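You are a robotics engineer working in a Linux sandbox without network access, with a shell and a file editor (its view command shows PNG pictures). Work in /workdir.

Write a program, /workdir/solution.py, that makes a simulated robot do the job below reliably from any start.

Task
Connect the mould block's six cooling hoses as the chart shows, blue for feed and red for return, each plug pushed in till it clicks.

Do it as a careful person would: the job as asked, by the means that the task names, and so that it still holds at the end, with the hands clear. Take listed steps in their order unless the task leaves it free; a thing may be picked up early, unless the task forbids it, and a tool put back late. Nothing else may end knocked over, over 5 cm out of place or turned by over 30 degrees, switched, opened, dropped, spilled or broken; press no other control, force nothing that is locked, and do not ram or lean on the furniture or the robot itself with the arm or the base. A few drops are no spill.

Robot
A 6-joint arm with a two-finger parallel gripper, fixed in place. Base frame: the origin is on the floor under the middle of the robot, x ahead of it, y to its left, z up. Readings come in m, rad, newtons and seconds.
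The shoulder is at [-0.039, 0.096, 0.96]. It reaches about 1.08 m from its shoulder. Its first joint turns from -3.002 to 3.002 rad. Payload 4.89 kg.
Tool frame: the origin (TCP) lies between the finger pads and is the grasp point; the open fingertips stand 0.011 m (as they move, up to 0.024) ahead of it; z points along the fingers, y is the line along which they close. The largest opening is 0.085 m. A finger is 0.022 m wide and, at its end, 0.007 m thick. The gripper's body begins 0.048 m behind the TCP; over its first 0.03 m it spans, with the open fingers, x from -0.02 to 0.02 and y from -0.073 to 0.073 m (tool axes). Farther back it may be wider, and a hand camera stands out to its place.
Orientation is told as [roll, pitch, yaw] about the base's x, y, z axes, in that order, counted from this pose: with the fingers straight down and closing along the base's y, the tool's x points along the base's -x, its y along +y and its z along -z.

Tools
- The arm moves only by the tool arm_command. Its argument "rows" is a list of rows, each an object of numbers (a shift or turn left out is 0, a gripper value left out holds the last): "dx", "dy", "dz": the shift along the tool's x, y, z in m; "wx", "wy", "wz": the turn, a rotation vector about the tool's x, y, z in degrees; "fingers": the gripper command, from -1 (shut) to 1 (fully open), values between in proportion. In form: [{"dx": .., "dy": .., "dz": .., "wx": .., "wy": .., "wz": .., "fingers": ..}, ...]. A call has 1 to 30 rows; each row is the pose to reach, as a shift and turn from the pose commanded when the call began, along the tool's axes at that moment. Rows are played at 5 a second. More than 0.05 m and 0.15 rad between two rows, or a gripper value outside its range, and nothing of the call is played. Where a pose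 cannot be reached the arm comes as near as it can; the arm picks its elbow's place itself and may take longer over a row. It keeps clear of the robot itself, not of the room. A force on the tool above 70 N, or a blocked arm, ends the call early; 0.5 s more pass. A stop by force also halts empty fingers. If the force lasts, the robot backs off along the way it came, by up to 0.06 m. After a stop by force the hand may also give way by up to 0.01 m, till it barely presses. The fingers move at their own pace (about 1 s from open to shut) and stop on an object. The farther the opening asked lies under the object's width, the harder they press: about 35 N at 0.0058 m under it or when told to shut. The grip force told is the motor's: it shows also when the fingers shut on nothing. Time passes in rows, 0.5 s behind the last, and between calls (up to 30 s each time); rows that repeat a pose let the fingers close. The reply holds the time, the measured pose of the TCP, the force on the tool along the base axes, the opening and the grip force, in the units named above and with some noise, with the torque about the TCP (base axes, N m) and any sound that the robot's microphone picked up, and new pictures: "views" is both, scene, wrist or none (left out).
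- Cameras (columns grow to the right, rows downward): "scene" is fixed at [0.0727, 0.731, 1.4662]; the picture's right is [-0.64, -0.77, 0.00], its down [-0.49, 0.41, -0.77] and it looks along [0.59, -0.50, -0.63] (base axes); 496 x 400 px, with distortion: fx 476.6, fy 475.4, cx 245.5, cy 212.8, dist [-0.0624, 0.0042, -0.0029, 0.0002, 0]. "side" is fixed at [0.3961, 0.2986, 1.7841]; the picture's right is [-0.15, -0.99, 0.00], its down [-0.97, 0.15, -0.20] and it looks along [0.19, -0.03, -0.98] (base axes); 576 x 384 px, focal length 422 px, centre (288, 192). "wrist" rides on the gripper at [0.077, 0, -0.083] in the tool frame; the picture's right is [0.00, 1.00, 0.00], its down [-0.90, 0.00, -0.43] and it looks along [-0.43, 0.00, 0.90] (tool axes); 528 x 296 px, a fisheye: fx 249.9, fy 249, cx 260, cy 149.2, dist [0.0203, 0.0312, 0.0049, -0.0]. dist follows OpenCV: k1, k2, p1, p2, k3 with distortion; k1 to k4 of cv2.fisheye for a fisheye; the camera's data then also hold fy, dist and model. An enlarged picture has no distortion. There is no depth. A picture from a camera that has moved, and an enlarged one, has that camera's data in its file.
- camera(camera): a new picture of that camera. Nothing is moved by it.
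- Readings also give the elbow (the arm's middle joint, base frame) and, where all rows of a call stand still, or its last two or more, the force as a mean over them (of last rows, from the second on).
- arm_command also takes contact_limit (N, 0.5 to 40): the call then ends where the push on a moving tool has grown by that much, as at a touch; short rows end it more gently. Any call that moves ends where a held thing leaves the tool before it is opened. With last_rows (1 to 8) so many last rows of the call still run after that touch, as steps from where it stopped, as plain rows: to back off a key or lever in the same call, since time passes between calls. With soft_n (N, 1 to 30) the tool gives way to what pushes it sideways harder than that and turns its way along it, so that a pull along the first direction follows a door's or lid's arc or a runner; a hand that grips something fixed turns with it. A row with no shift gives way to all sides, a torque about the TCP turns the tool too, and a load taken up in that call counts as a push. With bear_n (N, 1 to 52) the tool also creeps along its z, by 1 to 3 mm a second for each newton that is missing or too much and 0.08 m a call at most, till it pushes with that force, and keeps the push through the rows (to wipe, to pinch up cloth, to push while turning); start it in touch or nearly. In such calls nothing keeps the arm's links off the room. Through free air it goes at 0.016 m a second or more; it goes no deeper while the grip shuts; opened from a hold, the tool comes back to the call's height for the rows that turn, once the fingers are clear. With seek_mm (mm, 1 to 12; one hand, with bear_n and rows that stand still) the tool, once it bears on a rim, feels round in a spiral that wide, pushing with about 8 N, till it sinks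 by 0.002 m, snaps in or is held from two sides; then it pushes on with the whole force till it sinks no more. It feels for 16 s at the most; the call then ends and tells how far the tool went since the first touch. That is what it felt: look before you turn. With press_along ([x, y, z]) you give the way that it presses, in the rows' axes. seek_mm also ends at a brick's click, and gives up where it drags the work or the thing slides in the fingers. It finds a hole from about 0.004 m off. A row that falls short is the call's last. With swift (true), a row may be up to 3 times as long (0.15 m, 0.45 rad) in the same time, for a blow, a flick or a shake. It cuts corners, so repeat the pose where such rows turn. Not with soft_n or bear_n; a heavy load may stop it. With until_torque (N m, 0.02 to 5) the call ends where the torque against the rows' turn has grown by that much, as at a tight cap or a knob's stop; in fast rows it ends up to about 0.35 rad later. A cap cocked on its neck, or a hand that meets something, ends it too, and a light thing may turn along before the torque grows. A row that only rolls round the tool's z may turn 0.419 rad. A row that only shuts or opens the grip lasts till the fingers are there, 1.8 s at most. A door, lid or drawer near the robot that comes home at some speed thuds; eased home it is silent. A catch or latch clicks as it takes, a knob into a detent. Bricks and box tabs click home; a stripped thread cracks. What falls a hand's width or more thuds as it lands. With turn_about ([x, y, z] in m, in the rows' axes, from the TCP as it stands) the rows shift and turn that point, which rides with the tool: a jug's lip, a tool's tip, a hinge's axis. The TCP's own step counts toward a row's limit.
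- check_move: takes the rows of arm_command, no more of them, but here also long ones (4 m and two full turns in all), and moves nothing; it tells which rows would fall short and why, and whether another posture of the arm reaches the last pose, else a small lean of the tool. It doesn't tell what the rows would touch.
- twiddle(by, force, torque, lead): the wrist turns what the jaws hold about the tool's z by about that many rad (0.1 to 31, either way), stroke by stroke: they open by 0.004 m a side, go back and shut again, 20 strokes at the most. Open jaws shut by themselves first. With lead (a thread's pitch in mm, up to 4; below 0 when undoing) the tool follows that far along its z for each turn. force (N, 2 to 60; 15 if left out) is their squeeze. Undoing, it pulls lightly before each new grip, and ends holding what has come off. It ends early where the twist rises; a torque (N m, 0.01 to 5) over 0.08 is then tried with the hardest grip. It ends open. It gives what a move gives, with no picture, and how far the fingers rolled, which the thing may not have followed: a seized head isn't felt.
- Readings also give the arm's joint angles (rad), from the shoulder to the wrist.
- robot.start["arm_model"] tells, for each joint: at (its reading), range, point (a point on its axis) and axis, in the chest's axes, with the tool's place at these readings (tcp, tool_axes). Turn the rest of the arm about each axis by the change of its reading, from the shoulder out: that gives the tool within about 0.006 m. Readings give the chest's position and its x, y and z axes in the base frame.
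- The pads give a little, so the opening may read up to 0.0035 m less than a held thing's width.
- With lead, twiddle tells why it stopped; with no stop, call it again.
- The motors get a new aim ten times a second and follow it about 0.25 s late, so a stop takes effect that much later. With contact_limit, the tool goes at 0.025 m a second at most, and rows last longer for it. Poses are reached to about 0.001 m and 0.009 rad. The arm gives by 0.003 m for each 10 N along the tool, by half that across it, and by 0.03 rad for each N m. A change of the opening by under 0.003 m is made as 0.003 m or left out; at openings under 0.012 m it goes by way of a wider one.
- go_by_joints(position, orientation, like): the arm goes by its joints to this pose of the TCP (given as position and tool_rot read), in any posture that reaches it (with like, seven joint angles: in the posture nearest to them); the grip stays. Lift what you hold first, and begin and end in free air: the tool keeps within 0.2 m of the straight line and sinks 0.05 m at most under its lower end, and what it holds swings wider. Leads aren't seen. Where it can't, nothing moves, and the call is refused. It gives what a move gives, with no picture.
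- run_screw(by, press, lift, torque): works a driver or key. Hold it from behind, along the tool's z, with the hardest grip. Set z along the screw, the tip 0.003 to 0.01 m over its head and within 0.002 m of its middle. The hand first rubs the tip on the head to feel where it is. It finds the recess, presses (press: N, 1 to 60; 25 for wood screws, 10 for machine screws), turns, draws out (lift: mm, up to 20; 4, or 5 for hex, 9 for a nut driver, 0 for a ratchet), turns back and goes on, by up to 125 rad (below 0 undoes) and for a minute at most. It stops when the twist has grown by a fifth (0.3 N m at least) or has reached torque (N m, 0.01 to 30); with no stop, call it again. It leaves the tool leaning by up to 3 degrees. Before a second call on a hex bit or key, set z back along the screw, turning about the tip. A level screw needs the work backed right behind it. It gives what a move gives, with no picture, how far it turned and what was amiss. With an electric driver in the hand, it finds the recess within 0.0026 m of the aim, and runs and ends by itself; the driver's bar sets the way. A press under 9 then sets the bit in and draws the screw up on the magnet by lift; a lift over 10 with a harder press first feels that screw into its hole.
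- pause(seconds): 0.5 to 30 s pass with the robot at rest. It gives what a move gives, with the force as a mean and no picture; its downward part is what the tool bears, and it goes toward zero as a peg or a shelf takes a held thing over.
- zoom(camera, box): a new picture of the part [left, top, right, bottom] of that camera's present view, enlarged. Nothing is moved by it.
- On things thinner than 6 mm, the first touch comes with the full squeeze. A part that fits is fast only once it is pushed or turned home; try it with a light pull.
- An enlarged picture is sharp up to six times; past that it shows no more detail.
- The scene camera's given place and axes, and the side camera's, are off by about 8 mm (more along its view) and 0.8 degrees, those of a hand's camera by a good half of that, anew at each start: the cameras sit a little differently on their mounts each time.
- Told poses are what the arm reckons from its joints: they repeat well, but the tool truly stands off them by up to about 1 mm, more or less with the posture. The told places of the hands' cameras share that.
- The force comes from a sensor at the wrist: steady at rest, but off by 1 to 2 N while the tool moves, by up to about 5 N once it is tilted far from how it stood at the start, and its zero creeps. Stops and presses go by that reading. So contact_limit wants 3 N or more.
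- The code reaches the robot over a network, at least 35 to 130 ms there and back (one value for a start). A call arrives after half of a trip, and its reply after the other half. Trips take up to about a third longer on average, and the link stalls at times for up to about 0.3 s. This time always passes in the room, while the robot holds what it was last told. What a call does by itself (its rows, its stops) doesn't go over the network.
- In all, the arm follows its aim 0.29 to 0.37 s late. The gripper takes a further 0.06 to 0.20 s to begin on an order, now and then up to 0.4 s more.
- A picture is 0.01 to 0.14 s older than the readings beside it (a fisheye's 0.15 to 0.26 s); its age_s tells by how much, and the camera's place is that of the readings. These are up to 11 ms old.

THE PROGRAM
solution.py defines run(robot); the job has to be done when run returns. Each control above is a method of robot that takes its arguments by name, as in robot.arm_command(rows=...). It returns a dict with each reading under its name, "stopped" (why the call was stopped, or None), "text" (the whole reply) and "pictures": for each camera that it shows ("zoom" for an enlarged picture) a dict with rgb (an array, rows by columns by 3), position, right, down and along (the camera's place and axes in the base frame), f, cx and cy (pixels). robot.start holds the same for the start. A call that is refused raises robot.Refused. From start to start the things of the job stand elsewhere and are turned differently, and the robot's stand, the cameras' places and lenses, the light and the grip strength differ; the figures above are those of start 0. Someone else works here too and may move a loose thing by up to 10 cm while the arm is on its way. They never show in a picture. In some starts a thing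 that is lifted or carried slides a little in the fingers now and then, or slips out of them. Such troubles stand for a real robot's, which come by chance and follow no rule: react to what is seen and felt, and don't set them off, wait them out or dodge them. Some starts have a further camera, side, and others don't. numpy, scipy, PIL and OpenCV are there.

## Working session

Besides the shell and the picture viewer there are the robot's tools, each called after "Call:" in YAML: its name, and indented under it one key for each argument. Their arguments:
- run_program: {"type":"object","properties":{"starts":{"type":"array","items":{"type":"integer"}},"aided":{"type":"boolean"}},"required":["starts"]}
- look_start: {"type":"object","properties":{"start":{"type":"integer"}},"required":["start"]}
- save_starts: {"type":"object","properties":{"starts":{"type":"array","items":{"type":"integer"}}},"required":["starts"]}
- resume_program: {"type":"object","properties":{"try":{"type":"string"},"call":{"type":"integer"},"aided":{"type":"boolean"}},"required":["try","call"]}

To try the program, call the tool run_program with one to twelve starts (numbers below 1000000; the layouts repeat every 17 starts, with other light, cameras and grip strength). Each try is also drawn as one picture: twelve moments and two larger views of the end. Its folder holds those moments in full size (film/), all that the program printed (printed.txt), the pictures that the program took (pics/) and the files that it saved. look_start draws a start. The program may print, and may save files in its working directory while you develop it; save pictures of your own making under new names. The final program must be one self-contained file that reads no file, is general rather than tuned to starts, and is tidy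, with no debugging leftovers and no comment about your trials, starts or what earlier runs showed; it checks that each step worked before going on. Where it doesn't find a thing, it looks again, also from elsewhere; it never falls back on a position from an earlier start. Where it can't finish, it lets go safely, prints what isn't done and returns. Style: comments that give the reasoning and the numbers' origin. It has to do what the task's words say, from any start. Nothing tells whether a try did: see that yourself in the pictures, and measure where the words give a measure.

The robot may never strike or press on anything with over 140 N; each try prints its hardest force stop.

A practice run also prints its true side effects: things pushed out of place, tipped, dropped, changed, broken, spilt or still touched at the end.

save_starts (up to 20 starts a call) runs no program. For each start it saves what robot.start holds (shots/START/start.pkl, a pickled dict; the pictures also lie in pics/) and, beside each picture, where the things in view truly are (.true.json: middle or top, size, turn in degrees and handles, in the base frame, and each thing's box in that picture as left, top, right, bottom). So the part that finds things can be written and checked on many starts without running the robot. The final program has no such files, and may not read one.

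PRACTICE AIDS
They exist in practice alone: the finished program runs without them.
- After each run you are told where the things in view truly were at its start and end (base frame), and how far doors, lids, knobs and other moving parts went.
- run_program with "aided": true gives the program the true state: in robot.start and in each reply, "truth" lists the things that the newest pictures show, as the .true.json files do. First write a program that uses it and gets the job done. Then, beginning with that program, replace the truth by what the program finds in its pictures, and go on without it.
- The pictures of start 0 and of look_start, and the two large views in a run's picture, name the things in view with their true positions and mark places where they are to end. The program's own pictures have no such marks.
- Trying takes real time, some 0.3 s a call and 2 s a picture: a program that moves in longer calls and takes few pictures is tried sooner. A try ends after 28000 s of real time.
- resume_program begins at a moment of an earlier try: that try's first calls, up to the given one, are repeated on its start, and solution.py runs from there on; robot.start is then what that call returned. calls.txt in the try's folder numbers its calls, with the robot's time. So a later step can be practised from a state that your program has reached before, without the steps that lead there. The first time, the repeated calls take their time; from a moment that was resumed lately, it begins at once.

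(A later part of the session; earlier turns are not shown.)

```bash
cd /workdir && cat src/d_hoses.py
```

```text
# ---------------------------------------------------------------- plugs

def axis_of(heading, dip):
    """The way a plug points; a positive dip has its nose down."""
    return np.stack(np.broadcast_arrays(np.cos(dip) * np.cos(heading), np.cos(dip) * np.sin(heading), -np.sin(dip)), -1)


class Plug:
    def __init__(self, colour, centre, axis, score=1.0):
        self.colour, self.centre, self.axis, self.score = colour, centre, axis, score
        self.socket = None                   # the socket that its nose is in
        self.proud = 0.0                     # the gap there between sleeve and face
        self.mate = None                     # the plug at the hose's other end
        self.hose = self.at(FERRULE_END)[None]           # its hose's middle line, from the ferrule on

    def at(self, along):
        return self.centre + np.multiply.outer(along, self.axis)

    @property
    def heading(self):
        return heading_of(self.axis)

    @property
    def dip(self):
        return -math.asin(self.axis[2])

    @property
    def tethered(self):
        return bool(self.mate and self.mate.socket)

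    def join(self, mate, hose):
        self.mate, self.hose, mate.mate, mate.hose = mate, hose, self, hose[::-1]

    def balls(self):
        """The plug as a row of balls: (x, y, z, radius)."""
        along = np.array([-0.019, -0.009, -0.003, 0.003, 0.009, 0.018, 0.025])
        return np.c_[self.at(along), [FERRULE_R] + [SLEEVE_R] * 4 + [NOSE_R] * 2]


def ring(alongs, radius, degrees):
    """Points on a plug as (along, sideways, toward the camera); 0 degrees faces the camera."""
    return np.array([(t, radius * math.sin(math.radians(d)), radius * math.cos(math.radians(d)))
                     for t in alongs for d in degrees])


def on_plug(view, centres, axes, points):
    """Where those points are in the picture, for many poses of the plug at once."""
    sideways = unit(np.cross(axes, view.origin - centres))
    frames = np.stack([axes, sideways, np.cross(sideways, axes)], -2)
    return view.project(centres[:, None] + points @ frames)


SLEEVE_SPOTS = ring((-0.01, -0.003, 0.003, 0.01), SLEEVE_R, (-50, 0, 50))
FERRULE_SPOTS = ring((-0.016, -0.0205), FERRULE_R, (-35, 0, 35))
NOSE_SPOTS = ring((0.019, 0.023, 0.027), NOSE_R, (0,))
HOSE_SPOTS = ring((-0.028, -0.032, -0.036), HOSE_R, (0,))


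def edges(alongs, radius, degrees, lengthwise=0):
    """Points of an outline, each with a way across it: outward and, on a rim, along the plug."""
    outward = ring([lengthwise] * len(alongs), 1.0, degrees)
    return np.stack([ring(alongs, radius, degrees), unit(outward)], 1)


def outline(facing):
    """A plug's outline from afar. Of a front rim, the near half shows from behind (1), the far half from ahead (-1)."""
    arc = np.array([-40, -20, 0, 20, 40])
    return np.vstack([edges(np.linspace(-0.011, 0.011, 6), SLEEVE_R, (-90, 90)),
                      edges((-0.0175, -0.0195, -0.0215), FERRULE_R, (-90, 90)),
                      edges((0.019, 0.022, 0.025), NOSE_R, (-90, 90)),
                      edges([-SLEEVE_HALF], FERRULE_R, arc, 9), edges([FERRULE_END], HOSE_R, arc, 9),
                      edges([SLEEVE_HALF - 0.0002], facing * (SLEEVE_R - 0.0002), (-55, *arc, 55), 9),
                      edges([NOSE_TIP], facing * TIP_R, (-30, 0, 30), 9)])


OUTLINES = {facing: outline(facing) for facing in (1, -1)}
SEATED_OUTLINE = OUTLINES[1][OUTLINES[1][:, 0, 0] < 0.012]
# A held plug is seen close up from behind: its flanks lie in the pads' shade, but both back faces show.
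ARC, BACK = np.arange(-70, 71, 14), np.r_[-128:-85:8, 88:131:8]
HELD_OUTLINE = np.vstack([edges([NOSE_TIP], TIP_R, ARC[1:-1], 1), edges((0.023, 0.025), NOSE_R, (-87, 87)),
                          edges([SLEEVE_HALF - 0.0001], SLEEVE_R - 0.0001, ARC, 1),
                          edges([-SLEEVE_HALF], FERRULE_R, ARC, 1), edges([FERRULE_END], HOSE_R, ARC, 1),
                          edges([0.0007 - SLEEVE_HALF], SLEEVE_R, BACK, -0.5),
                          edges((-0.015, -0.018, -0.021), FERRULE_R, (-86, 86))])


def colour_match(views, colour, centres, axes, nose=0.2):
    """0 to 1: how far sleeve, ferrule, nose and hose have their colours where these poses put them."""
    total, seen = 0.0, 0.0
    for view in views:
        def share(tint, spots):
            return sample(view.tint(tint), on_plug(view, centres, axes, spots)).mean(1)
        sleeve, ferrule = share(colour, SLEEVE_SPOTS), share("metal", FERRULE_SPOTS)
        match = sleeve * ((0.75 - nose) * np.sqrt(ferrule) + 0.25 * ferrule * share(colour, HOSE_SPOTS)
                          + nose * share("metal", NOSE_SPOTS))
        shown = view.shows(view.project(centres), 10)
        total, seen = total + match * shown, seen + shown
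    return total / np.maximum(seen, min(2, len(views)))


def edge_match(views, centres, axes, pixels=1.0, shape=None):
    """0 to 1: how far the outlines of these poses lie on edges in the pictures."""
    total = 0.0
    for view in views:
        step = pixels / view.pixels_per_metre(centres[0])
        facing = 1 if axes[0] @ (centres[0] - view.origin) > 0 else -1
        points, across = np.moveaxis(OUTLINES[facing] if shape is None else shape, 1, 0)
        inner, outer = (sample(view.contrast, on_plug(view, centres, axes, points + k * step * across)) for k in (-1, 1))
        jump = np.linalg.norm(inner - outer, axis=-1)
        total = total + (jump / (jump + 0.25)).mean(1)
    return total / len(views)


def fit_plug(views, plug, floor, spread=0.002, nose=0.2):
    """The plug's pose that best fits the pictures, near a first guess, and not sunk into the floor."""
    def poses(x):
        return x[:, :3], axis_of(x[:, 3], x[:, 4])

    def score(x):
        centres, axes = poses(x)
        lowest = np.minimum(centres[:, 2] - SLEEVE_R - SLEEVE_HALF * abs(axes[:, 2]),
                            centres[:, 2] - NOSE_R + NOSE_TIP * axes[:, 2])
        return (0.3 * colour_match(views, plug.colour, centres, axes, nose) + edge_match(views, centres, axes)
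                - 30 * np.maximum(floor - 0.001 - lowest, 0))

    views = [view for view in views if view.shows(view.project(plug.centre), 10)] or views
    x = climb(score, [*plug.centre, plug.heading, plug.dip], spread * np.array([1, 1, 1.5, 50, 60]), rounds=10)
    centres, axes = poses(x[None])
    return Plug(plug.colour, centres[0], axes[0], colour_match(views, plug.colour, centres, axes, nose)[0])


def brass_spots(rig, views):
    """Points before the rig at which at least two views show brass: ferrules and noses."""
    step, size = 0.0025, (1.1, 0.44)
    middle = rig.middle - (size[1] / 2 - 0.02) * rig.ahead - SOCKET_HEIGHT * UP
    heights = np.arange(0.008, 0.085, 0.005)
    blurred = [cv2.GaussianBlur(view.tint("brass"), (0, 0), 2) for view in views]
    shares = np.array([[view.flat(image, middle + z * UP, rig.left, rig.ahead, size, step) for z in heights]
                       for view, image in zip(views, blurred)])
    volume = shares.mean(0) * (np.sort(shares, 0)[-2] > 0.4)
    z, row, column = np.nonzero((volume > 0) & (volume == ndimage.maximum_filter(volume, (7, 5, 5))))
    spots = (middle + heights[z, None] * UP + (column[:, None] * step - size[0] / 2) * rig.left
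             + (row[:, None] * step - size[1] / 2) * rig.ahead)
    return spots[np.argsort(-volume[z, row, column])[:90]]


def plug_in(rig, views, name):
    """The plug in a socket, or None. It can only be further in or out, or tilted a little about the mouth."""
    def poses(x):
        axes = axis_of(heading_of(rig.inward[name]) + x[:, 1], x[:, 2])
        return rig.sockets[name] - (SLEEVE_HALF + x[:, :1]) * axes, axes

    def score(x):
        return (0.3 * colour_match(views, colour, *poses(x), nose=0) + edge_match(views, *poses(x), shape=SEATED_OUTLINE)
                - 0.5 * (x[:, 1:] ** 2).sum(1))

    views = [view for view in views if view.shows(view.project(rig.sockets[name] - 0.02 * rig.inward[name]), 10)]
    if len(views) < 2:
        return None
    tries = np.array([(proud, 0, dip) for proud in np.arange(0, 0.014, 0.002) for dip in (0, -0.1)])
    matches = {colour: colour_match(views, colour, *poses(tries), nose=0) for colour in ("blue", "red")}
    colour = max(matches, key=lambda c: matches[c].max())
    if matches[colour].max() < 0.35:
        return None
    x = climb(score, tries[matches[colour].argmax()], [0.002, 0.04, 0.04])
    centres, axes = poses(x[None])
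    plug = Plug(colour, centres[0], axes[0], colour_match(views, colour, centres, axes, nose=0)[0])
    plug.socket, plug.proud = name, x[0]
    return plug if plug.score > 0.5 else None


def find_plugs(rig, views):
    """Every plug in the pictures: those in sockets, then those that lie free."""
    plugs = [plug for plug in (plug_in(rig, views, name) for name in rig.sockets) if plug]

    def known(centre, reach):
        return any(np.linalg.norm(centre - plug.centre) < reach for plug in plugs)

    turns = axis_of(*np.mgrid[0:2 * math.pi:0.17, -0.2:1.0:0.2].reshape(2, -1))
    axes, guesses = np.vstack([turns, turns]), []
    for spot in brass_spots(rig, views):
        centres = np.vstack([spot + 0.018 * turns, spot - 0.022 * turns])    # taken as a ferrule, as a nose
        free = (rig.gap(centres) > 0.005) & (centres[:, 2] > rig.bench + 0.004)
        for colour in ("blue", "red"):
            match = colour_match(views, colour, centres, axes) * free
            guesses.append(Plug(colour, centres[match.argmax()], axes[match.argmax()], match.max()))
    for guess in sorted(guesses, key=lambda guess: -guess.score):
        if guess.score > 0.35 and not known(guess.centre, 0.012):
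            plug = fit_plug(views, guess, rig.bench)
            # Both ends are brass, so try it the other way round as well.
            plug = max(plug, fit_plug(views, Plug(plug.colour, plug.centre, -plug.axis), rig.bench, 0.001), key=lambda p: p.score)
            print('  guess', guess.colour, guess.centre, round(guess.score, 2), '->', plug.centre, round(plug.heading, 2), round(plug.dip, 2), round(plug.score, 2), round(edge_match(views, plug.centre[None], plug.axis[None])[0], 2)) if VERBOSE else 0  #D
            if plug.score > 0.45 and not known(plug.centre, 0.014):
                plugs.append(plug)
    return plugs
VERBOSE = False  #D


# ---------------------------------------------------------------- hoses

STEP = 0.005                                 # between the points of a traced hose
HIDDEN = 0.45                                # the credit for a point at which a hose might be, unseen


def hose_map(rig, view, colour):
    """Per pixel, 1 on a hose's middle line, 0 on the bare bench, and no number behind the fingers.

    The middle is one radius from an edge, which also holds where two hoses lie side by side.
    """
    radius = HOSE_R * view.pixels_per_metre(view.on_level(view.size / 2, rig.bench + 0.015))
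    fine = cv2.resize(view.tint(colour), None, fx=3, fy=3, interpolation=cv2.INTER_LINEAR) > 0.5
    depth = cv2.distanceTransform(fine.astype(np.uint8), cv2.DIST_L2, 5)[1::3, 1::3] / 3
    credit = np.maximum(1 - abs(depth - radius) / radius, HIDDEN * np.minimum(depth / radius, 1))
    other = np.maximum(view.tint("red" if colour == "blue" else "blue"), view.tint("brass"))
    credit = np.maximum(credit, HIDDEN * cv2.erode(other, disc(1))).astype(np.float32)
    for part, (_, paint, *_) in PARTS.items():
        if paint == colour:
            cv2.fillConvexPoly(credit, cv2.convexHull(np.int32(view.project(rig.corners(part)))), HIDDEN)
    return np.where(view.clear > 0.5, credit, np.float32(np.nan))


def traces(rig, views, maps, plug, length):
    """The likeliest courses of so much of a plug's hose, and the misfit summed along each."""
    swerves = np.mgrid[-0.3:0.31:0.15, -0.2:0.21:0.2].reshape(2, -1).T      # a hose bends by 17 mm radius at most
    paths, costs = plug.at(FERRULE_END)[None, None], np.zeros((1, 1))
    ways = np.array([[plug.heading + math.pi, -plug.dip]])
    for _ in range(round(length / STEP)):
        tried = (ways[:, None] + swerves).reshape(-1, 2)
        parent = np.repeat(np.arange(len(ways)), len(swerves))
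        points = paths[parent, -1] + STEP * axis_of(*tried.T)
        credits = np.array([sample(image, view.project(points), np.nan) for view, image in zip(views, maps)])
        credit = HIDDEN + np.nansum(credits - HIDDEN, 0) / np.maximum(np.isfinite(credits).sum(0), 2)
        cost = (costs[parent, -1] + 1 - credit + np.tile(swerves**2 @ [1.5, 1.5], len(ways))
                + 200 * np.maximum(rig.bench + HOSE_R - 0.001 - points[:, 2], 0))
        order = np.argsort(cost)[:1500]
        cells = np.floor(np.c_[points[order] / [0.002, 0.002, 0.004], tried[order] / 0.25]).astype(np.int64)
        keep = order[np.sort(np.unique(cells @ 1000 ** np.arange(5), return_index=True)[1])[:350]]
        paths = np.concatenate([paths[parent[keep]], points[keep, None]], 1)
        costs, ways = np.c_[costs[parent[keep]], cost[keep]], tried[keep]
    return paths, costs


def join(first, second):
    """The best whole hose made of two half traces that meet head on: (misfit per point, course)."""
    best = (1.0, None)
    for i, j in ((-1, -1), (-2, -2), (-3, -3), (-4, -4), (-1, -2), (-2, -3), (-3, -4)):
        gaps = cdist(first[0][:, i], second[0][:, j])
        kinks = cdist(first[0][:, i] - first[0][:, i - 1], second[0][:, j - 1] - second[0][:, j]) / STEP
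        count = first[0].shape[1] + second[0].shape[1] + i + j
        misfit = (first[1][:, i, None] + second[1][:, j] + (gaps / 0.003) ** 2 + 3 * kinks**2
                  + ((count * STEP - HOSE_LENGTH) / 0.012) ** 2) / count
        a, b = np.unravel_index(misfit.argmin(), misfit.shape)
        if misfit[a, b] < best[0]:
            best = (misfit[a, b], np.vstack([first[0][a, :i], second[0][b, j::-1]]))
    return best


def pair_up(rig, views, plugs, colour, believed):
    """Trace the hoses of these plugs of one colour. Gives the plugs, each with its mate where that is found.

    Where hoses run side by side the pictures allow two readings; then the pairs of places in believed decide.
    """
    maps = [hose_map(rig, view, colour) for view in views]
    halves = [traces(rig, views, maps, plug, HOSE_LENGTH / 2 + 2 * STEP) for plug in plugs]
    hoses = {pair: join(halves[pair[0]], halves[pair[1]]) for pair in itertools.combinations(range(len(plugs)), 2)}
    hoses = {pair: hose for pair, hose in hoses.items() if hose[0] < 0.55}
    note('  hoses', {k: (round(float(v[0]), 2), len(v[1])) for k, v in hoses.items()}) if VERBOSE else 0  #D

    def known(pair):
        return any(cdist([plugs[k].centre for k in pair], ends).min(0).max() < 0.015 for ends in believed)

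    def worth(pairs):                        # two hoses can't run along one line
        shared = sum((cdist(hoses[a][1], hoses[b][1]).min(1) < HOSE_R).mean() for a, b in itertools.combinations(pairs, 2))
        return sum(0.6 - hoses[pair][0] + 0.15 * known(pair) for pair in pairs) - shared

    choices = [pairs for count in range(4) for pairs in itertools.combinations(hoses, count)
               if len({end for pair in pairs for end in pair}) == 2 * count]
    for plug, (paths, _) in zip(plugs, halves):
        plug.hose = paths[0]
    for a, b in max(choices, key=worth):
        plugs[a].join(plugs[b], hoses[a, b][1])

    # A plug that is half hidden is missed, or fitted the wrong way round, but its hose leads to it.
    for plug in sorted(plugs, key=lambda plug: -plug.score):
        if plug.mate or plug.score < 0.6 or plug not in plugs:
            continue
        paths, costs = traces(rig, views, maps, plug, HOSE_LENGTH - 3 * STEP)
        axes = unit(paths[:, -1] - paths[:, -3])
        centres = paths[:, -1] + (3 * STEP - FERRULE_END) * axes
        misfits = costs[:, -1] / costs.shape[1] - 0.2 * colour_match(views, colour, centres, axes)
        best = misfits.argmin()
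        mate = fit_plug(views, Plug(colour, centres[best], axes[best]), rig.bench, 0.003)
        there = [other for other in plugs if np.linalg.norm(other.centre - mate.centre) < 0.015]
        note('  follow', plug.centre, round(misfits[best], 2), mate.centre, round(mate.score, 2), len(there)) if VERBOSE else 0  #D
        in_view = sum(view.shows(view.project(mate.centre), 10) for view in views) >= 2
        if misfits[best] < 0.4 and in_view and not any(other.mate or other.socket or other is plug for other in there):
            plug.join(mate, np.vstack([paths[best], np.linspace(paths[best, -1], mate.at(FERRULE_END), 4)[1:]]))
            plugs = [other for other in plugs if other not in there] + [mate]
    return plugs


def find_hoses(rig, views, believed):
    plugs = find_plugs(rig, views)
    return [plug for colour in ("blue", "red")
            for plug in pair_up(rig, views, [p for p in plugs if p.colour == colour], colour, believed)]
```

```bash
cd /workdir && cat src/e_hand.py
```

```text
# ---------------------------------------------------------------- where to take hold

LEAN = 0.26                      # fingers leaning forward on a plug keep the hand's body off the faces
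GRIP_ALONG = -0.004              # a little behind the sleeve's middle, so that the sleeve is home before they touch
TIP_GAP = 0.001                  # left under the finger tips
BITE = 0.0055                    # how far the tips reach past a plug's axis where the bench allows
MOST_TURN = 2.2                  # of the hand to either side; over this bench the last joint ends at about 2.4
SQUEEZE = -0.002                 # the least room at which a hold is still tried

# room is the hand's least clearance; cost counts the want of it, and other drawbacks, in metres too.
Hold = namedtuple("Hold", "cost room pose opening")


def hand_on(axis, lean):
    return hand(heading_of(axis), lean + math.asin(axis[2]))


def backed(pose, distance):
    return pose[0] - distance * pose[1][:, 2], pose[1]


def hand_boxes(opening):
    """The hand as boxes (low and high corners, tool frame), measured in the scene camera's pictures."""
    half, tip = opening / 2, tip_reach(opening)
    steps = [(0.011, 0.011, half + 0.008, 0.0), (0.011, 0.011, half + 0.013, 0.01),                  # fingers
             (0.014, 0.014, half + 0.024, 0.037), (0.018, 0.018, half + 0.034, 0.047),               # knuckles
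             (0.02, 0.02, 0.07, 0.072), (0.057, 0.045, 0.045, 0.1), (0.0, 0.108, 0.02, 0.095)]       # palm, body, camera
    return np.array([[(-front, -side, -0.3), (back, side, tip - up)] for front, back, side, up in steps])


def hand_room(rig, pose, opening, balls=np.zeros((0, 4))):
    """The least distance from the hand, and the space between its fingers, to the rig and to these balls."""
    boxes = hand_boxes(opening)
    inside = ((balls[:, :3] - pose[0]) @ pose[1])[:, None]
    out = np.maximum(boxes[:, 0] - inside, inside - boxes[:, 1])
    gaps = (np.linalg.norm(np.maximum(out, 0), axis=-1) + np.minimum(out.max(-1), 0)).min(1) - balls[:, 3]
    shares = np.array([(i, j, 1) for i in (0, 0.5, 1) for j in (0, 0.25, 0.5, 0.75, 1)])
    soles = boxes[:, None, 0] + shares * (boxes[:, 1] - boxes[:, 0])[:, None]
    return min(gaps.min(initial=1.0), rig.gap(pose[0] + soles @ pose[1].T).min())


def obstacles(rig, plugs):
    """Plugs and hoses as balls, each less what it gives way by: loose plugs roll aside, hoses in the air bend."""
    balls = [np.zeros((0, 4))]
    for plug in plugs:
        balls.append(plug.balls() - [0, 0, 0, 0 if plug.socket else 0.002])
        give = np.clip(0.2 * (plug.hose[:, 2] - rig.bench - 0.015), 0, 0.005)
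        balls.append(np.c_[plug.hose, HOSE_R - give])
    return np.vstack(balls)


def without(balls, course):
    """The balls near a stretch of hose or plug, but not those of that stretch itself."""
    apart = cdist(balls[:, :3], course).min(1)
    return balls[(apart > 0.003) & (apart < 0.15)]


# Ways to come down on a round thing: (slack of the opening, shift aside, roll). Where one side is tight,
# that side's finger goes close by the thing and the knuckle over it is tipped away.
WAYS = [(0.012, 0, 0), (0.007, 0, 0)] + [(0.007, side * 0.0015, side * roll) for side in (1, -1) for roll in (0, 0.09, 0.18)]


def hold_at(arm, rig, point, axis, radius, lean, balls, ways=WAYS):
    """The best of these ways to take a round thing there."""
    holds = []
    for slack, aside, roll in ways:
        opening, axes = 2 * radius + slack, Rotation.from_rotvec(roll * axis).as_matrix() @ hand_on(axis, lean)
        place = point - axes @ [0, arm.jaws_middle + aside, tip_reach(2 * radius) - BITE]
        lowest = place[2] + axes[2, 2] * tip_reach(2 * radius) - abs(axes[2, :2]) @ [0.011, opening / 2 + 0.007]
        raised = max(0.0, rig.bench + TIP_GAP - lowest)
        pose = place + raised * UP, axes
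        room = min(hand_room(rig, pose, opening, balls), arm.spare(pose), arm.spare(backed(pose, 0.055)),
                   0.1 * (MOST_TURN - abs(heading_of(axis))), 0.1 * (0.9 - math.acos(-axes[2, 2])))
        cost = max(0.004 - room, 0) + 0.05 * (0.012 - slack) + 0.3 * abs(aside) + 0.006 * abs(roll) + 2 * max(raised - 0.003, 0)
        holds.append(Hold(cost, room, pose, opening))
    return min(holds, key=lambda hold: hold.cost)


def sleeve_hold(arm, rig, plugs, plug, socket):
    """The best way to take a plug by its sleeve, at a lean with which the arm then reaches the socket."""
    balls = without(obstacles(rig, plugs), np.vstack([plug.at(np.arange(-0.024, 0.03, 0.002)), plug.hose[:5]]))
    holds = []
    for lean in (LEAN, 0.12, 0.36):
        axes = hand_on(rig.inward[socket], lean)
        short = max(0.012 - arm.spare((rig.sockets[socket] - axes[:, 2] * 0.018, axes)), 0)
        for along in GRIP_ALONG + np.array([0, -0.004, -0.008, 0.003, 0.008])[:3 if plug.socket else None]:
            hold = hold_at(arm, rig, plug.at(along), plug.axis, SLEEVE_R, lean, balls, WAYS[:2] if plug.socket else WAYS)
            # Held ahead of its middle, a plug needs a second grip to go home.
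            awkward = 0.15 * abs(along - GRIP_ALONG) + 0.003 * (along > 0) + 0.005 * abs(lean - LEAN) + 0.3 * short
            holds.append(hold._replace(cost=hold.cost + awkward))
    return min(holds, key=lambda hold: hold.cost)


def hose_hold(arm, rig, plugs, plug, avoid):
    """The best hold on a plug's hose, and that piece of hose (told like a plug)."""
    balls, holds = obstacles(rig, plugs), []
    loose, fixed = ([], []) if plug.tethered else crossings(plug, plugs)
    # A hose that is in at one end has to be held on its free leg, for that to be turned aside.
    for k in range(6, round(0.42 * HOSE_LENGTH / STEP) if plug.tethered else len(plug.hose) - 6):
        axis = unit(plug.hose[k - 4] - plug.hose[k + 4])
        # A traced height is good to 3 mm, so reach that much deeper where the hose is off the bench.
        point = np.r_[plug.hose[k, :2], max(plug.hose[k, 2] - 0.003, rig.bench + HOSE_R)]
        piece = Plug(plug.colour, point, axis if axis @ rig.ahead > 0 else -axis)
        hold = hold_at(arm, rig, point, piece.axis, HOSE_R, piece.dip + 0.05, without(balls, plug.hose[k - 5:k + 6]), WAYS[:1])
        bent = np.linalg.norm(plug.hose[k - 3] + plug.hose[k + 3] - 2 * plug.hose[k])
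        drag = 0.02 * threaded(loose, k * STEP) + 0.1 * threaded(fixed, k * STEP)
        holds.append((max(0.008 - hold.room, 0) + 0.4 * bent + 0.01 * k * STEP + 0.005 * abs(piece.dip) + drag + avoid(point),
                      hold, piece))
    return min(holds, key=lambda entry: entry[0])[1:]


def room_at(arm, rig, centre, axis, balls):
    """The room for the ordinary hold, if a plug lay there."""
    return hold_at(arm, rig, centre + GRIP_ALONG * axis, axis, SLEEVE_R, LEAN, balls, WAYS[1:2]).room


# ---------------------------------------------------------------- where things will come to lie

def seated(rig, name):
    plug = Plug("", rig.sockets[name] - SLEEVE_HALF * rig.inward[name], rig.inward[name])
    plug.socket, plug.hose = name, plug.at(np.arange(FERRULE_END, -0.08, -STEP))
    return plug


def arch(rig, link):
    """The two plugs of a hose as it will lie when connected: half an ellipse that sags by 18 mm."""
    left, right = seated(rig, link.left), seated(rig, link.right)
    span, turn = right.hose[0] - left.hose[0], np.linspace(0, math.pi, 70)[:, None]
    bulge = 0.45 * math.sqrt(max(HOSE_LENGTH**2 - span @ span, 0)) * rig.ahead + 0.018 * UP
    left.join(right, left.hose[0] + span * (1 - np.cos(turn)) / 2 - bulge * np.sin(turn))
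    return [left, right]


def landing(arm, rig, plugs, name, side):
    """How far to one side (1: left) of a socket the hose's free plug had best come to lie, and the room there.

    The hose springs back to its U, so the plug slides up to the face, turning outward the further it is
    set aside. Friction keeps it up to 0.11 m away.
    """
    balls = obstacles(rig, plugs + [seated(rig, name)])
    spreads = np.arange(0.03, 0.121, 0.005)
    foot = rig.sockets[name] + (SLEEVE_R - SOCKET_HEIGHT) * UP
    rooms = [room_at(arm, rig, foot + side * spread * rig.left - (0.032 + 0.8 * max(spread - 0.085, 0)) * rig.ahead,
                     level(rig.heading + side * 8 * (spread - 0.048)), balls) for spread in spreads]
    likely = np.convolve(np.minimum(rooms, 0.015), [0.15, 0.2, 0.3, 0.2, 0.15], "valid")       # it lands 10 mm off or so
    best = (likely - 0.02 * abs(spreads[2:-2] - 0.08)).argmax()
    return side * spreads[2 + best], likely[best]


def bends_left(plug):
    """Whether the hose, seen from behind the plug, comes round on its left."""
    steps = np.diff(plug.hose, axis=0)
    return np.cross(steps[:-1], steps[1:])[:, 2].sum() < 0


def crossings(plug, plugs):
    """How far along this plug's hose others lie across it: loose ones, and those that are plugged in."""
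    def heights(hose):                       # a hose is stiff, so one that lies on another is raised for 50 mm around
        return ndimage.gaussian_filter1d(hose[:, 2], 4)

    loose, fixed = [], []
    for k, other in enumerate(plugs):
        if other not in (plug, plug.mate) and other.mate not in plugs[:k]:
            apart = cdist(plug.hose[:, :2], other.hose[:, :2])
            labels, count = ndimage.label(apart < STEP, np.ones((3, 3)))
            for mine, theirs in ndimage.minimum_position(apart, labels, range(1, count + 1)):
                if heights(other.hose)[theirs] > heights(plug.hose)[mine]:
                    (fixed if other.socket or other.tethered else loose).append(mine * STEP)
    return loose, fixed


def threaded(crossed, held=0.0):
    """How much of a hose has to pass under those crossings, if it is lifted so far from its first plug."""
    return max((place if place < held else HOSE_LENGTH - place for place in crossed), default=0.0)


def snared(plug, plugs):
    """Whether the hose's bend would hook onto a connected hose, if it were lifted by this plug."""
    return threaded(crossings(plug, plugs)[1]) > HOSE_LENGTH / 2


def outlook(arm, rig, hoses, links):
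    """The least want of room in store for these loose hoses, if one is taken after each of the links is made."""
    if not hoses or len(links) < 2:
        return 0.0
    wants = []
    for count in range(1, min(len(hoses), len(links) - 1) + 1):
        arches = [plug for link in links[:count] for plug in arch(rig, link)]
        balls = obstacles(rig, arches)
        wants.append([min(0.012 if snared(plug, arches) else np.clip(0.008 - room_at(arm, rig, plug.centre, plug.axis, balls), 0, 0.012)
                          for plug in hose) for hose in hoses])
    return np.array(wants)[linear_sum_assignment(wants)].sum()


def on_bench(rig, points):
    """Whether these points are within the part of the bench that the hoses are laid out on."""
    out, along = (rig.middle - points) @ rig.ahead, (points - rig.middle) @ rig.left
    return bool(np.all((out < 0.29) & (abs(along) < 0.33) & (rig.gap(points) > 0.008)))


def free_place(arm, rig, others, plug, piece, middle):
    """Where to set down a held piece of a hose, so that this plug of it lies free, and in sight of a look at middle."""
    if plug.tethered:
        # The U of a hose that is in at one end stays open at a right angle, once its free leg lies on the bench.
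        side, origin, body = 1 if bends_left(plug.mate) else -1, rig.sockets[plug.mate.socket], plug.hose[:24]
        spots = [(side * aside, out, side * turn) for aside, out, turn in
                 ((0.175, 0.16, 1.35), (0.15, 0.19, 1.57), (0.125, 0.215, 1.75), (0.1, 0.235, 1.9))]
    else:
        origin, body = middle, plug.hose
        spots = itertools.product(np.arange(-0.21, 0.22, 0.03), np.arange(0.1, 0.27, 0.025), np.linspace(-1.5, 1.5, 5))
    balls, places = obstacles(rig, others), []
    nearest = cKDTree(balls[:, :2])
    for aside, out, heading in spots:
        turn = wrap(rig.heading + heading - plug.heading)
        spin, centre = Rotation.from_rotvec(turn * UP).as_matrix(), origin + aside * rig.left - out * rig.ahead
        laid = centre + (np.vstack([piece.centre, plug.at(NOSE_TIP), body]) - plug.centre) @ spin.T
        laid[:, 2], centre[2] = rig.bench + (SLEEVE_R if piece is plug else HOSE_R), rig.bench + SLEEVE_R
        room = room_at(arm, rig, centre, level(rig.heading + heading), balls)
        crowded = (nearest.query(laid[:, :2])[0] < 0.02).mean()
        cost = (max(0.015 - room, 0) + 0.03 * crowded + 0.015 * np.linalg.norm(centre - plug.centre)
                + (not on_bench(rig, laid)) + (abs(piece.heading + turn) > MOST_TURN))
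        places.append((cost, Plug(plug.colour, laid[0], level(piece.heading + turn))))
    note('place', *[(round(c * 1000, 1), (p.centre - piece.centre) * 1000, round(p.heading - piece.heading, 2)) for c, p in sorted(places, key=lambda e: e[0])[:1]])  #D
    return min(places, key=lambda entry: entry[0])[1]


# ---------------------------------------------------------------- a plug in the fingers

class Grip:
    """How a plug sits in the fingers: its middle and axis in the tool frame."""

    def __init__(self, plug, pose):
        self.colour = plug.colour
        self.centre, self.axis = (plug.centre - pose[0]) @ pose[1], plug.axis @ pose[1]

    @property
    def lean(self):
        return math.atan2(self.axis[2], -self.axis[0])

    def plug(self, pose):
        return Plug(self.colour, pose[0] + pose[1] @ self.centre, pose[1] @ self.axis)

    def pose(self, centre, axis):
        """The hand's pose that puts the plug there."""
        axes = hand_on(axis, self.lean)
        return centre - axes @ self.centre, axes

    def measured(self, view, pose, mouth=None):
        """The grip as the picture shows it, or None if no plug is seen there. The pads keep it centred and square."""
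        # Before a face of its own colour, which the brass mirrors, a plug's front is faint: so compare
        # ratios, and paint out the socket's mouth, whose rim would pass for the nose.
        hole = np.zeros(view.rgb.shape[:2], np.uint8)
        if mouth is not None:
            cv2.circle(hole, np.int32(view.project(mouth)), round((BORE / 2 + 0.002) * view.pixels_per_metre(mouth)), 1, -1)
        painted = cv2.inpaint(view.rgb, hole, 3, cv2.INPAINT_TELEA).astype(np.float32)
        view.contrast = 0.6 * np.log(cv2.GaussianBlur(painted, (0, 0), 1.0) + 12)

        def poses(x):
            axes = np.stack([-np.cos(x[:, 3]), x[:, 4], np.sin(x[:, 3])], -1)
            return pose[0] + x[:, :3] @ pose[1].T, unit(axes) @ pose[1].T

        def score(x, pixels):                # beyond a lean of 0.45 the sleeve hides the nose
            return (edge_match([view], *poses(x), pixels, HELD_OUTLINE) - np.maximum(x[:, 3] - 0.45, 0)
                    + 0.04 * pixels * colour_match([view], self.colour, *poses(x), nose=0))

        fits = []
        for spread in (0.5, 1.0, 2.0, 3.0):  # the wider searches find a plug that has slid
            x = np.array([self.centre[0], 0, self.centre[2], self.lean, 0])
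            for pixels, scale in ((5, spread), (2.5, 0.4), (1.5, 0.2)):
                steps = np.array([0.002, 0.0007, 0.002, 0.06, 0.01]) * [scale, min(scale, 1), scale, scale, min(scale, 1)]
                x = climb(lambda x: score(x, pixels), x, steps, rounds=10, count=320)
            fits.append((score(x[None], 1.5)[0], x))
        match, x = max(fits, key=lambda fit: fit[0])
        centres, axes = poses(x[None])
        note('held', x, round(match, 2), np.round([f[0] for f in fits], 2))  #D
        return Grip(Plug(self.colour, centres[0], axes[0]), pose) if match > 0.33 else None


def seen_mouth(rig, view, name):
    """A socket's mouth as a close picture shows it: where a circle of its bore is darker within than without."""
    across = np.array([left_of(rig.inward[name]), UP])
    turns = np.linspace(0, 2 * math.pi, 48, endpoint=False)
    circle = np.c_[np.cos(turns), np.sin(turns)] @ across
    light = np.log(cv2.GaussianBlur(view.rgb.min(2).astype(np.float32), (0, 0), 0.8) + 8)
    shifts = np.mgrid[-0.005:0.005:0.00015, -0.005:0.005:0.00015].reshape(2, -1).T @ across
    inner, outer = (sample(light, view.project(rig.sockets[name] + shifts[:, None] + (BORE / 2 + k * 0.0003) * circle))
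                    for k in (-1, 1))
    match = np.clip(outer - inner, -1, 1).mean(1)
    note('mouth', name, shifts[match.argmax()] * 1000, round(match.max(), 2))  #D
    return rig.sockets[name] + shifts[match.argmax()] if match.max() > 0.3 else None
```

```bash
cd /workdir && cat src/f_fitter.py src/g_job.py
```

```text
# ---------------------------------------------------------------- handling

STAND_OFF = 0.02                 # nose to face for the last picture, in which the mouth still shows over the nose
DEPTH = NOSE_TIP - SLEEVE_HALF   # of the nose in a socket, when the sleeve meets the face
TILT = 0.4                       # a plug held nose up by this has its hose hanging under it, and more in reach
HANG = 0.345                     # that hose is 0.275 long, so from this height it passes over the others
HANGS_ASIDE = 0.062              # lowered, its other plug comes to lie this far to the side
OVER = 0.10                      # a plug this high passes over those that are in
SNAG = 12                        # N; a hose weighs under 1 N, and 11 N draw a plug out of its socket
FIRM = 33                        # N; the catch takes 21 to 30 N, 3 mm before home


class Mishap(Exception):
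    """A step didn't work: look again, and go on from what is seen."""


class Fitter:
    """Takes, carries and inserts plugs."""

    def __init__(self, arm, rig):
        self.arm, self.rig = arm, rig
        self.grip = None
        self.origin, self.height = None, OVER                    # where the held thing lay, and how high it is carried
        self.grips = 0                       # how often the hand has gone down among the hoses

    def move(self, *poses, **options):
        if not self.arm.go(*poses, **options):
            raise Mishap(self.arm.reading["stopped"])

    def hover(self, hold):
        """Bring the open fingers over a hold, coming down along their own line."""
        self.grips += 1
        self.move(backed(hold.pose, 0.15), backed(hold.pose, 0.09), opening=hold.opening)
        self.move(backed(hold.pose, 0.055), contact_limit=6, hold=3)

    def close_on(self, hold, thing, width):
        """Feel down to the hold, or to the bench under it, and shut the fingers on a thing of this width."""
        arm = self.arm
        self.move(backed(hold.pose, 0.055), opening=hold.opening, contact_limit=6)
        on_the_bench = hold.pose[0][2] + tip_reach(hold.opening) * hold.pose[1][2, 2] < self.rig.bench + 0.009
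        for _ in range(2):                   # a hose that the knuckles brush gives way to a second push
            arm.go(backed(hold.pose, -0.0035 if on_the_bench else -0.001), contact_limit=6, stride=0.004)
            early = (hold.pose[0] - arm.pose[0]) @ hold.pose[1][:, 2]
            note('descent', bool(arm.reading["stopped"]), round(early * 1000, 1), arm.force)  #D
            if early < 0.002:
                break
        else:
            raise Mishap("something is in the fingers' way")
        self.move(backed((arm.pose[0], arm.aim[1]), TIP_GAP), hold=1)
        self.move(opening=0, hold=3)
        if abs(arm.width - width) > 0.002:
            raise Mishap("the fingers didn't shut on it")
        self.grip, self.origin, self.height = Grip(thing, arm.pose), thing, OVER

    def take(self, views, plugs, plug, socket):
        """Take a plug by its sleeve, after a close look that shows it is still there."""
        arm, rig = self.arm, self.rig
        self.hover(sleeve_hold(arm, rig, plugs, plug, socket))
        close = arm.picture(NEAR_BOX)
        seen = plug if plug.socket else fit_plug(views + [close] * 2, plug, rig.bench, 0.001)
        match = sample(close.tint(plug.colour), on_plug(close, seen.centre[None], seen.axis[None], SLEEVE_SPOTS)).mean()
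        note('refit', (seen.centre - plug.centre) * 1000, round(seen.heading - plug.heading, 3), round(seen.dip, 2), round(match, 2))  #D
        if match < 0.6:
            raise Mishap("the plug isn't where it was seen")
        plug.centre, plug.axis = seen.centre, seen.axis
        hold = sleeve_hold(arm, rig, plugs, plug, socket)
        note('hold', round(hold.cost * 1000, 1), round(hold.room * 1000, 1), round(hold.opening, 4), Grip(plug, hold.pose).centre, round(Grip(plug, hold.pose).lean, 2), 'roll', round(hold.pose[1][2, 1], 2))  #D
        self.close_on(hold, plug, 2 * SLEEVE_R)

    def take_hose(self, hold, piece):
        self.hover(hold)
        self.close_on(hold, piece, 2 * HOSE_R)

    def aloft(self, point, height, heading, tilt=0.0):
        """The pose with the held thing at this height over a point, drawn toward the robot as far as the arm needs."""
        centre, axis = np.r_[point[:2], self.rig.bench + height], axis_of(heading, -tilt)
        while self.arm.spare(self.grip.pose(centre, axis)) < 0.008:
            centre = centre - 0.005 * level(heading_of(centre - self.arm.base))
        return self.grip.pose(centre, axis)

    def lift(self, height, tilt=0.0):
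        held, self.height = self.grip.plug(self.arm.aim), height
        self.move(backed(self.arm.aim, 0.045), self.aloft(held.centre, height, held.heading, tilt), stride=0.005, contact_limit=SNAG)

    def before(self, name):
        return self.rig.sockets[name] - (STAND_OFF + NOSE_TIP) * self.rig.inward[name]

    def carry_hose(self, name, spread, ridden):
        """Carry a whole hose to a socket, setting its other plug down spread metres to the left on the way.

        That plug is lowered close to the face, inside the arches: set down outside, it would slide in under them.
        """
        inward, heading = self.rig.inward[name], heading_of(self.rig.inward[name])
        spot = self.rig.sockets[name] - 0.03 * inward + (spread - math.copysign(HANGS_ASIDE, spread)) * self.rig.left
        self.lift(HANG, TILT)
        if ridden:                           # a hose that is hooked on has to slip off before this one moves on
            self.move(self.arm.shifted(-0.03 * inward + 0.11 * UP), stride=0.015, hold=5)
        self.move(self.aloft(spot, HANG, heading, TILT), stride=0.025, hold=7)       # let it swing out
        self.move(self.aloft(spot, 0.21, heading, TILT), self.aloft(spot, 0.14, heading, TILT / 2),
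                  self.aloft(self.before(name), OVER, heading), stride=0.015)

    def carry_end(self, name):
        """Carry the free end of a hose whose other plug is in."""
        self.lift(OVER)
        self.move(self.aloft(self.before(name), OVER, heading_of(self.rig.inward[name])), stride=0.005, contact_limit=SNAG)

    def drag_out(self):
        """Draw a held hose away from the faces, so that its plugs slide out under the arches before they rise."""
        self.move(backed(self.arm.aim, 0.02), self.arm.shifted(0.1 * (UP - self.rig.ahead)), stride=0.005, contact_limit=SNAG)

    def set_down(self, place, height):
        """Carry the held thing to a place at this height and lower it till it rests."""
        self.lift(height)
        self.move(self.aloft(place.centre, height, place.heading), stride=0.005 if height < HANG else 0.025, hold=3,
                  **({"contact_limit": SNAG} if height < HANG else {}))
        self.arm.go(self.grip.pose(place.centre + 0.002 * UP, place.axis), stride=0.005, contact_limit=6)
        self.let_go()

    def measure_grip(self, mouth=None):
        """Plugs may slide in the fingers, so see how this one sits now."""
        view = self.arm.picture(HELD_BOX)
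        grip = self.grip.measured(view, self.arm.pose, mouth)
        if grip is None:
            raise Mishap("the plug isn't seen in the fingers")
        self.grip, self.arm.jaws_middle = grip, grip.centre[1]
        return view

    def at_depth(self, name, mouth, depth):
        inward = self.rig.inward[name]
        return self.grip.pose(mouth + (depth - NOSE_TIP) * inward, inward)

    def insert(self, name):
        """Line the nose up with the mouth, both seen in one picture so that the camera's errors cancel, and go in."""
        arm, rig, inward = self.arm, self.rig, self.rig.inward[name]
        for _ in range(4):
            self.move(self.grip.pose(self.before(name), inward), stride=0.005, hold=3, contact_limit=SNAG)
            mouth = seen_mouth(rig, self.measure_grip(rig.sockets[name]), name)
            if self.grip.plug(arm.pose).at(NOSE_TIP)[2] > rig.sockets[name][2] + 0.003:
                continue                     # it has slid so that the nose covers the mouth
            if mouth is None:
                mouth = rig.sockets[name]
            pose = self.at_depth(name, mouth, 0.009)
            if hand_room(rig, pose, arm.width) < 0 or arm.spare(pose) < 0.005:
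                raise Mishap("the plug sits too askew in the fingers")
            self.move(self.at_depth(name, mouth, -0.012), self.at_depth(name, mouth, -0.005), stride=0.006, hold=2)
            free = arm.force
            # The first 4 mm go in without force; against the face they would take 10 N and more.
            self.move(self.at_depth(name, mouth, 0.0045), stride=0.003, hold=2)
            note('entry', arm.force - free)  #D
            if (free - arm.force) @ inward < 6:
                return self.push_home(name, mouth, free)
        raise Mishap("the plug doesn't go in")

    def push_home(self, name, mouth, free):
        """Push in small steps till the catch is heard. True if the plug is home."""
        arm, inward = self.arm, self.rig.inward[name]
        reach = DEPTH + hand_room(self.rig, self.at_depth(name, mouth, DEPTH), arm.width)
        if reach < DEPTH - 0.0005:           # the fingers would meet the face first: leave the rest to a second grip
            self.move(self.at_depth(name, mouth, reach), stride=0.003, hold=2)
            clicked = False
        else:
            for depth in np.arange(DEPTH + 0.003, DEPTH + 0.02, 0.0025):     # the arm gives by 8 mm at the catch
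                self.move(self.at_depth(name, mouth, depth), stride=0.003, hold=2)
                note('push', round(depth, 4), arm.force - free, round(1000 * (self.grip.plug(arm.pose).at(NOSE_TIP) - mouth) @ inward, 1), arm.sounds)  #D
                clicked = "snap" in arm.sounds or "click" in arm.sounds
                if clicked or (free - arm.force) @ inward > FIRM:
                    break
        self.move((arm.pose[0] + 0.0005 * inward, arm.aim[1]), stride=0.004, hold=0 if clicked else 3)
        if not clicked:
            self.measure_grip()
            clicked = (self.grip.plug(arm.pose).at(NOSE_TIP) - mouth) @ inward > DEPTH - 0.001
        self.let_go()
        return clicked

    def push_again(self, name):
        """Push a plug that was taken in its socket; it may have sagged there, so level it first."""
        self.move(hold=2)
        free = self.arm.force
        self.measure_grip()
        plug, inward = self.grip.plug(self.arm.pose), self.rig.inward[name]
        depth = (plug.at(NOSE_TIP) - self.rig.sockets[name]) @ inward
        mouth = plug.at(NOSE_TIP - depth)
        self.move(self.at_depth(name, mouth, depth), stride=0.003)
        return self.push_home(name, mouth, free)

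    def draw_out(self, name):
        self.move(self.arm.shifted(-(DEPTH + STAND_OFF) * self.rig.inward[name]), stride=0.004, contact_limit=30)
        self.origin = Plug("", self.before(name) + (SLEEVE_R - SOCKET_HEIGHT) * UP, self.rig.inward[name])

    def let_go(self):
        """Open, and back the hand out along its own line. If a hose hooks on it, give slack, turn, and try again."""
        arm, self.grip = self.arm, None
        if arm.width < 0.02:
            arm.go(opening=max(arm.width + 0.008, 0.016), hold=3)
        for turn, limit in ((0.4, 8), (-0.8, 8), (0.8, 15), (-0.4, 15), (0.0, 35)):
            if arm.go(backed(arm.aim, max(0.0, self.rig.bench + 0.17 - arm.aim[0][2])), stride=0.005, contact_limit=limit):
                return
            slack = arm.aim[0] + 0.02 * unit(arm.force), Rotation.from_rotvec(turn * UP).as_matrix() @ arm.aim[1]
            arm.go(slack, stride=0.005, contact_limit=limit)
        raise Failed("a hose is caught on the hand")

    def recover(self):
        """After a mishap: leave a plug that is in a socket there, lay anything else back, and lift the hand clear."""
        arm = self.arm
        if self.grip and arm.width > HOSE_R and self.rig.gap(self.grip.plug(arm.pose).at(NOSE_TIP)) > -0.006:
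            held = self.grip.plug(arm.aim)
            if self.rig.gap(held.at(NOSE_TIP)) < 0.01:
                arm.go(arm.shifted(-STAND_OFF * held.axis), stride=0.005, contact_limit=SNAG)
            stops = (self.grip.plug(arm.aim), self.origin) if math.dist(held.centre[:2], self.origin.centre[:2]) > 0.04 else ()
            way = [self.aloft(stop.centre, self.height, stop.heading) for stop in stops]
            arm.go(*way, self.grip.pose(self.origin.centre + 0.002 * UP, self.origin.axis), stride=0.005, contact_limit=8)
        self.let_go()


# ---------------------------------------------------------------- the job

STATIONS = [((-0.15, 0.25), (0.25, 0.0), (-0.05, -0.22)),        # (lean, roll) of three views from above
            ((0.15, 0.3), (-0.2, 0.0), (0.2, -0.3)),
            ((0.35, 0.12), (-0.1, 0.1), (0.05, -0.35))]
FLUSH = 0.0013                   # a sleeve is seen to 0.7 mm; one that the catch hasn't taken stands 3 mm proud


class Job:
    """Looks, takes the one step that the picture calls for, and looks again, till the chart is met."""

    def __init__(self, arm, rig, links):
        self.arm, self.rig, self.fitter = arm, rig, Fitter(arm, rig)
        # Wide spans first: the narrow hoses can then be laid over them, with room left for their free plugs.
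        self.links = sorted(links, key=lambda link: -round(math.dist(rig.sockets[link.left], rig.sockets[link.right]), 2))
        self.views, self.plugs = [], []
        self.clicked = []                    # the sockets whose plugs went home, in that order
        self.pushes = Counter()
        self.tried = []                      # where the hand has taken hold since a plug last went home
        self.doubts = 0                      # looks in a row that didn't show what the next step needs

    def middle(self, colour):
        return np.mean([self.rig.sockets[name] for link in self.links if link.colour == colour for name in link[1:]], 0)

    def look(self, colour):
        """Look down on the hoses of one colour; in doubt from other sides, and then over more of the bench."""
        rig = self.rig
        target = self.middle(colour) - 0.03 * rig.ahead - SOCKET_HEIGHT * UP
        targets = [target] + [target + 0.22 * (-1) ** self.doubts * rig.left - 0.04 * rig.ahead] * (self.doubts > 1)
        self.views = [self.arm.look(target, 0.39, WIDE_BOX, rig.heading, lean, roll)
                      for target in targets for lean, roll in STATIONS[self.doubts % 3]]
        believed = [(plug.centre, plug.mate.centre) for plug in self.plugs if plug.mate and not (plug.socket and plug.tethered)]
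        believed += [[rig.sockets[name] - SLEEVE_HALF * rig.inward[name] for name in link[1:]] for link in self.links]
        self.plugs = find_hoses(rig, self.views, believed)
        keep(self.views, self.plugs)  #D

    def avoid(self, place):
        return 0.01 * sum(np.linalg.norm(place - other) < 0.015 for other in self.tried)

    def is_free(self, plug, name):
        room = sleeve_hold(self.arm, self.rig, self.plugs, plug, name).room
        return room - self.avoid(plug.centre) > SQUEEZE and (plug.tethered or not snared(plug, self.plugs))

    def take(self, plug, name):
        """Take the plug if it is free; else lay it where it is, for the next look. True if it is held."""
        if not (plug.socket or self.is_free(plug, name)):
            self.move_aside(plug)
            return False
        self.tried.append(plug.centre)
        self.fitter.take(self.views, self.plugs, plug, name)
        return True

    def move_aside(self, plug):
        """Lay a plug where it can be taken: out of its socket by its sleeve, from anywhere else by its hose."""
        note('ASIDE', plug.socket, plug.centre)  #D
        arm, rig, piece = self.arm, self.rig, plug
        if plug.socket:
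            self.take(plug, plug.socket)
            self.pushes[plug.socket] = 0
            self.record(plug.socket, False)
            self.fitter.draw_out(plug.socket)
        else:
            hold, piece = hose_hold(arm, rig, self.plugs, plug, self.avoid)
            note('hose hold', round(hold.room * 1000, 1), round(np.linalg.norm(piece.centre - plug.centre), 3), piece.centre, round(piece.dip, 2), crossings(plug, self.plugs))  #D
            self.tried.append(piece.centre)
            self.fitter.take_hose(hold, piece)
            if crossings(plug, self.plugs)[1] and not plug.tethered:
                self.fitter.drag_out()
        others = [other for other in self.plugs if other not in (plug, plug.mate)]
        others += [seated(rig, plug.mate.socket)] if plug.tethered else [end for link in self.links for end in arch(rig, link)]
        place = free_place(arm, rig, others, plug, piece, self.middle(plug.colour))
        self.fitter.set_down(place, OVER + 0.02 if plug.tethered else HANG)

    def record(self, name, home):
        note('HOME', name, home)  #D
        self.clicked = [other for other in self.clicked if other != name]
        if home:
            self.clicked.append(name)
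            self.tried = []

    def first_end(self, link, loose):
        """Choose the hose and the end to begin with, such that the hose keeps the U it has, and plug that in."""
        arm, rig, options = self.arm, self.rig, []
        links = [link] + [other for other in self.links if other.colour == link.colour and other != link
                          and other.left not in self.clicked and other.right not in self.clicked]
        for plug in loose:
            name, side = (link.right, 1) if bends_left(plug) else (link.left, -1)
            others = [other for other in self.plugs if other not in (plug, plug.mate)]
            spread, room = landing(arm, rig, others, name, side)
            hold = sleeve_hold(arm, rig, self.plugs, plug, name)
            later = [[other, other.mate or other] for k, other in enumerate(loose) if other in others and other.mate not in loose[:k]]
            # A hose that lies across this one has to slide off its far end, so the less way it has to go the better.
            under = threaded(sum(crossings(plug, self.plugs), []))
            ridden = 0.004 + 0.05 * under if under else 0.0
            cost = (hold.cost + 0.006 * (not self.is_free(plug, name)) + np.clip(0.006 - room, 0, 0.01) + self.avoid(plug.centre)
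                    + ridden + 0.7 * outlook(arm, rig, later, links) + 0.005 * (plug.mate is None) + 0.03 * max(0.7 - plug.score, 0))
            options.append((cost, plug, name, spread, ridden))
            note('  option', name, plug.centre, 'cost', round(cost * 1000, 1), 'room', round(hold.room * 1000, 1), 'landing', round(spread, 3), round(room * 1000, 1), 'ridden', round(ridden * 1000, 1), 'outlook', round(1000 * outlook(arm, rig, later, links), 1))  #D
        _, plug, name, spread, ridden = min(options, key=lambda option: option[0])
        note('FIRST', name, plug.centre, round(spread, 3))  #D
        if self.take(plug, name):
            self.fitter.carry_hose(name, spread, ridden)
            self.record(name, self.fitter.insert(name))

    def second_end(self, plug, name):
        note('SECOND', name, 'lies', (plug.centre - self.rig.sockets[plug.mate.socket]) @ np.array([self.rig.ahead, self.rig.left, UP]).T, round(plug.heading - self.rig.heading, 2), round(plug.dip, 2), round(plug.score, 2))  #D
        if self.take(plug, name):
            self.fitter.carry_end(name)
            self.record(name, self.fitter.insert(name))

    def push_in(self, plug):
        note('PUSH', plug.socket, round(plug.proud * 1000, 1))  #D
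        self.pushes[plug.socket] += 1
        self.take(plug, plug.socket)
        self.record(plug.socket, self.fitter.push_again(plug.socket))

    def next_step(self, link):
        """What the last look calls for on this hose: "done", "doubt", or a step to take and its arguments."""
        filled = {plug.socket: plug for plug in self.plugs if plug.socket}
        ends = [filled[name] for name in link[1:] if name in filled]
        for plug in ends:
            if plug.socket not in self.clicked or plug.proud > FLUSH:
                if self.pushes[plug.socket] < 3:
                    return self.push_in, plug
                if plug.socket not in self.clicked:
                    return self.move_aside, plug
        if any(name in self.clicked and name not in filled for name in link[1:]) and self.doubts < 1:
            return "doubt"
        if len(ends) == 2:
            if ends[0].mate is ends[1] or (self.doubts > 1 and not (ends[0].mate and ends[1].mate)):
                return "done"
            return "doubt" if self.doubts < 3 else (self.move_aside, max(ends, key=lambda plug: self.clicked.index(plug.socket)))
        if ends:
            mate = ends[0].mate
            if mate and not mate.socket and (mate.score > 0.4 or self.doubts):
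                return self.second_end, mate, link.right if ends[0].socket == link.left else link.left
            return "doubt" if self.doubts < 5 else (self.move_aside, ends[0])
        loose = [plug for plug in self.plugs if plug.colour == link.colour and not plug.socket
                 and (not plug.mate.socket if plug.mate else self.doubts and plug.score > 0.6)]
        return (self.first_end, link, loose) if loose else "doubt"

    def connect(self, colour, tries):
        """Work on the hoses of one colour till a look shows them all right. Gives those that aren't."""
        self.doubts = 0
        while True:
            self.look(colour)
            steps = {link: self.next_step(link) for link in self.links if link.colour == colour}
            undone = [link for link, step in steps.items() if step != "done"]
            link = next((link for link in undone if tries[link] < 16), None)
            if link is None:
                return undone
            tries[link] += 1
            if steps[link] == "doubt":
                note('DOUBT', link)  #D
                self.doubts += 1
                continue
            self.doubts = 0
            try:
                steps[link][0](*steps[link][1:])
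            except Mishap as mishap:
                note('MISHAP', mishap)  #D
                self.fitter.recover()

    def finish(self):
        """Work on one colour can disturb the other, so the last look at each comes after all handling."""
        tries, undone, quiet = Counter(), {}, 0
        for colour in itertools.cycle(("red", "blue")):
            grips = self.fitter.grips
            undone[colour] = self.connect(colour, tries)
            quiet = quiet + 1 if grips == self.fitter.grips else 1
            if quiet == 2:
                return undone["blue"] + undone["red"]


def run(robot):
    arm = Arm(robot)
    try:
        rig, views = survey(arm)
        keep_rig(rig, arm)  #D
        undone = Job(arm, rig, read_chart(arm, rig, views)).finish()
    except Failed as reason:
        print(f"Not done: the hoses aren't all connected, because {reason}.")
        return
    for link in undone:
        print(f"Not done: the {link.colour} hose from {link.left} to {link.right}.")
    if not undone:
        print("All six hoses are connected as the chart shows.")
```

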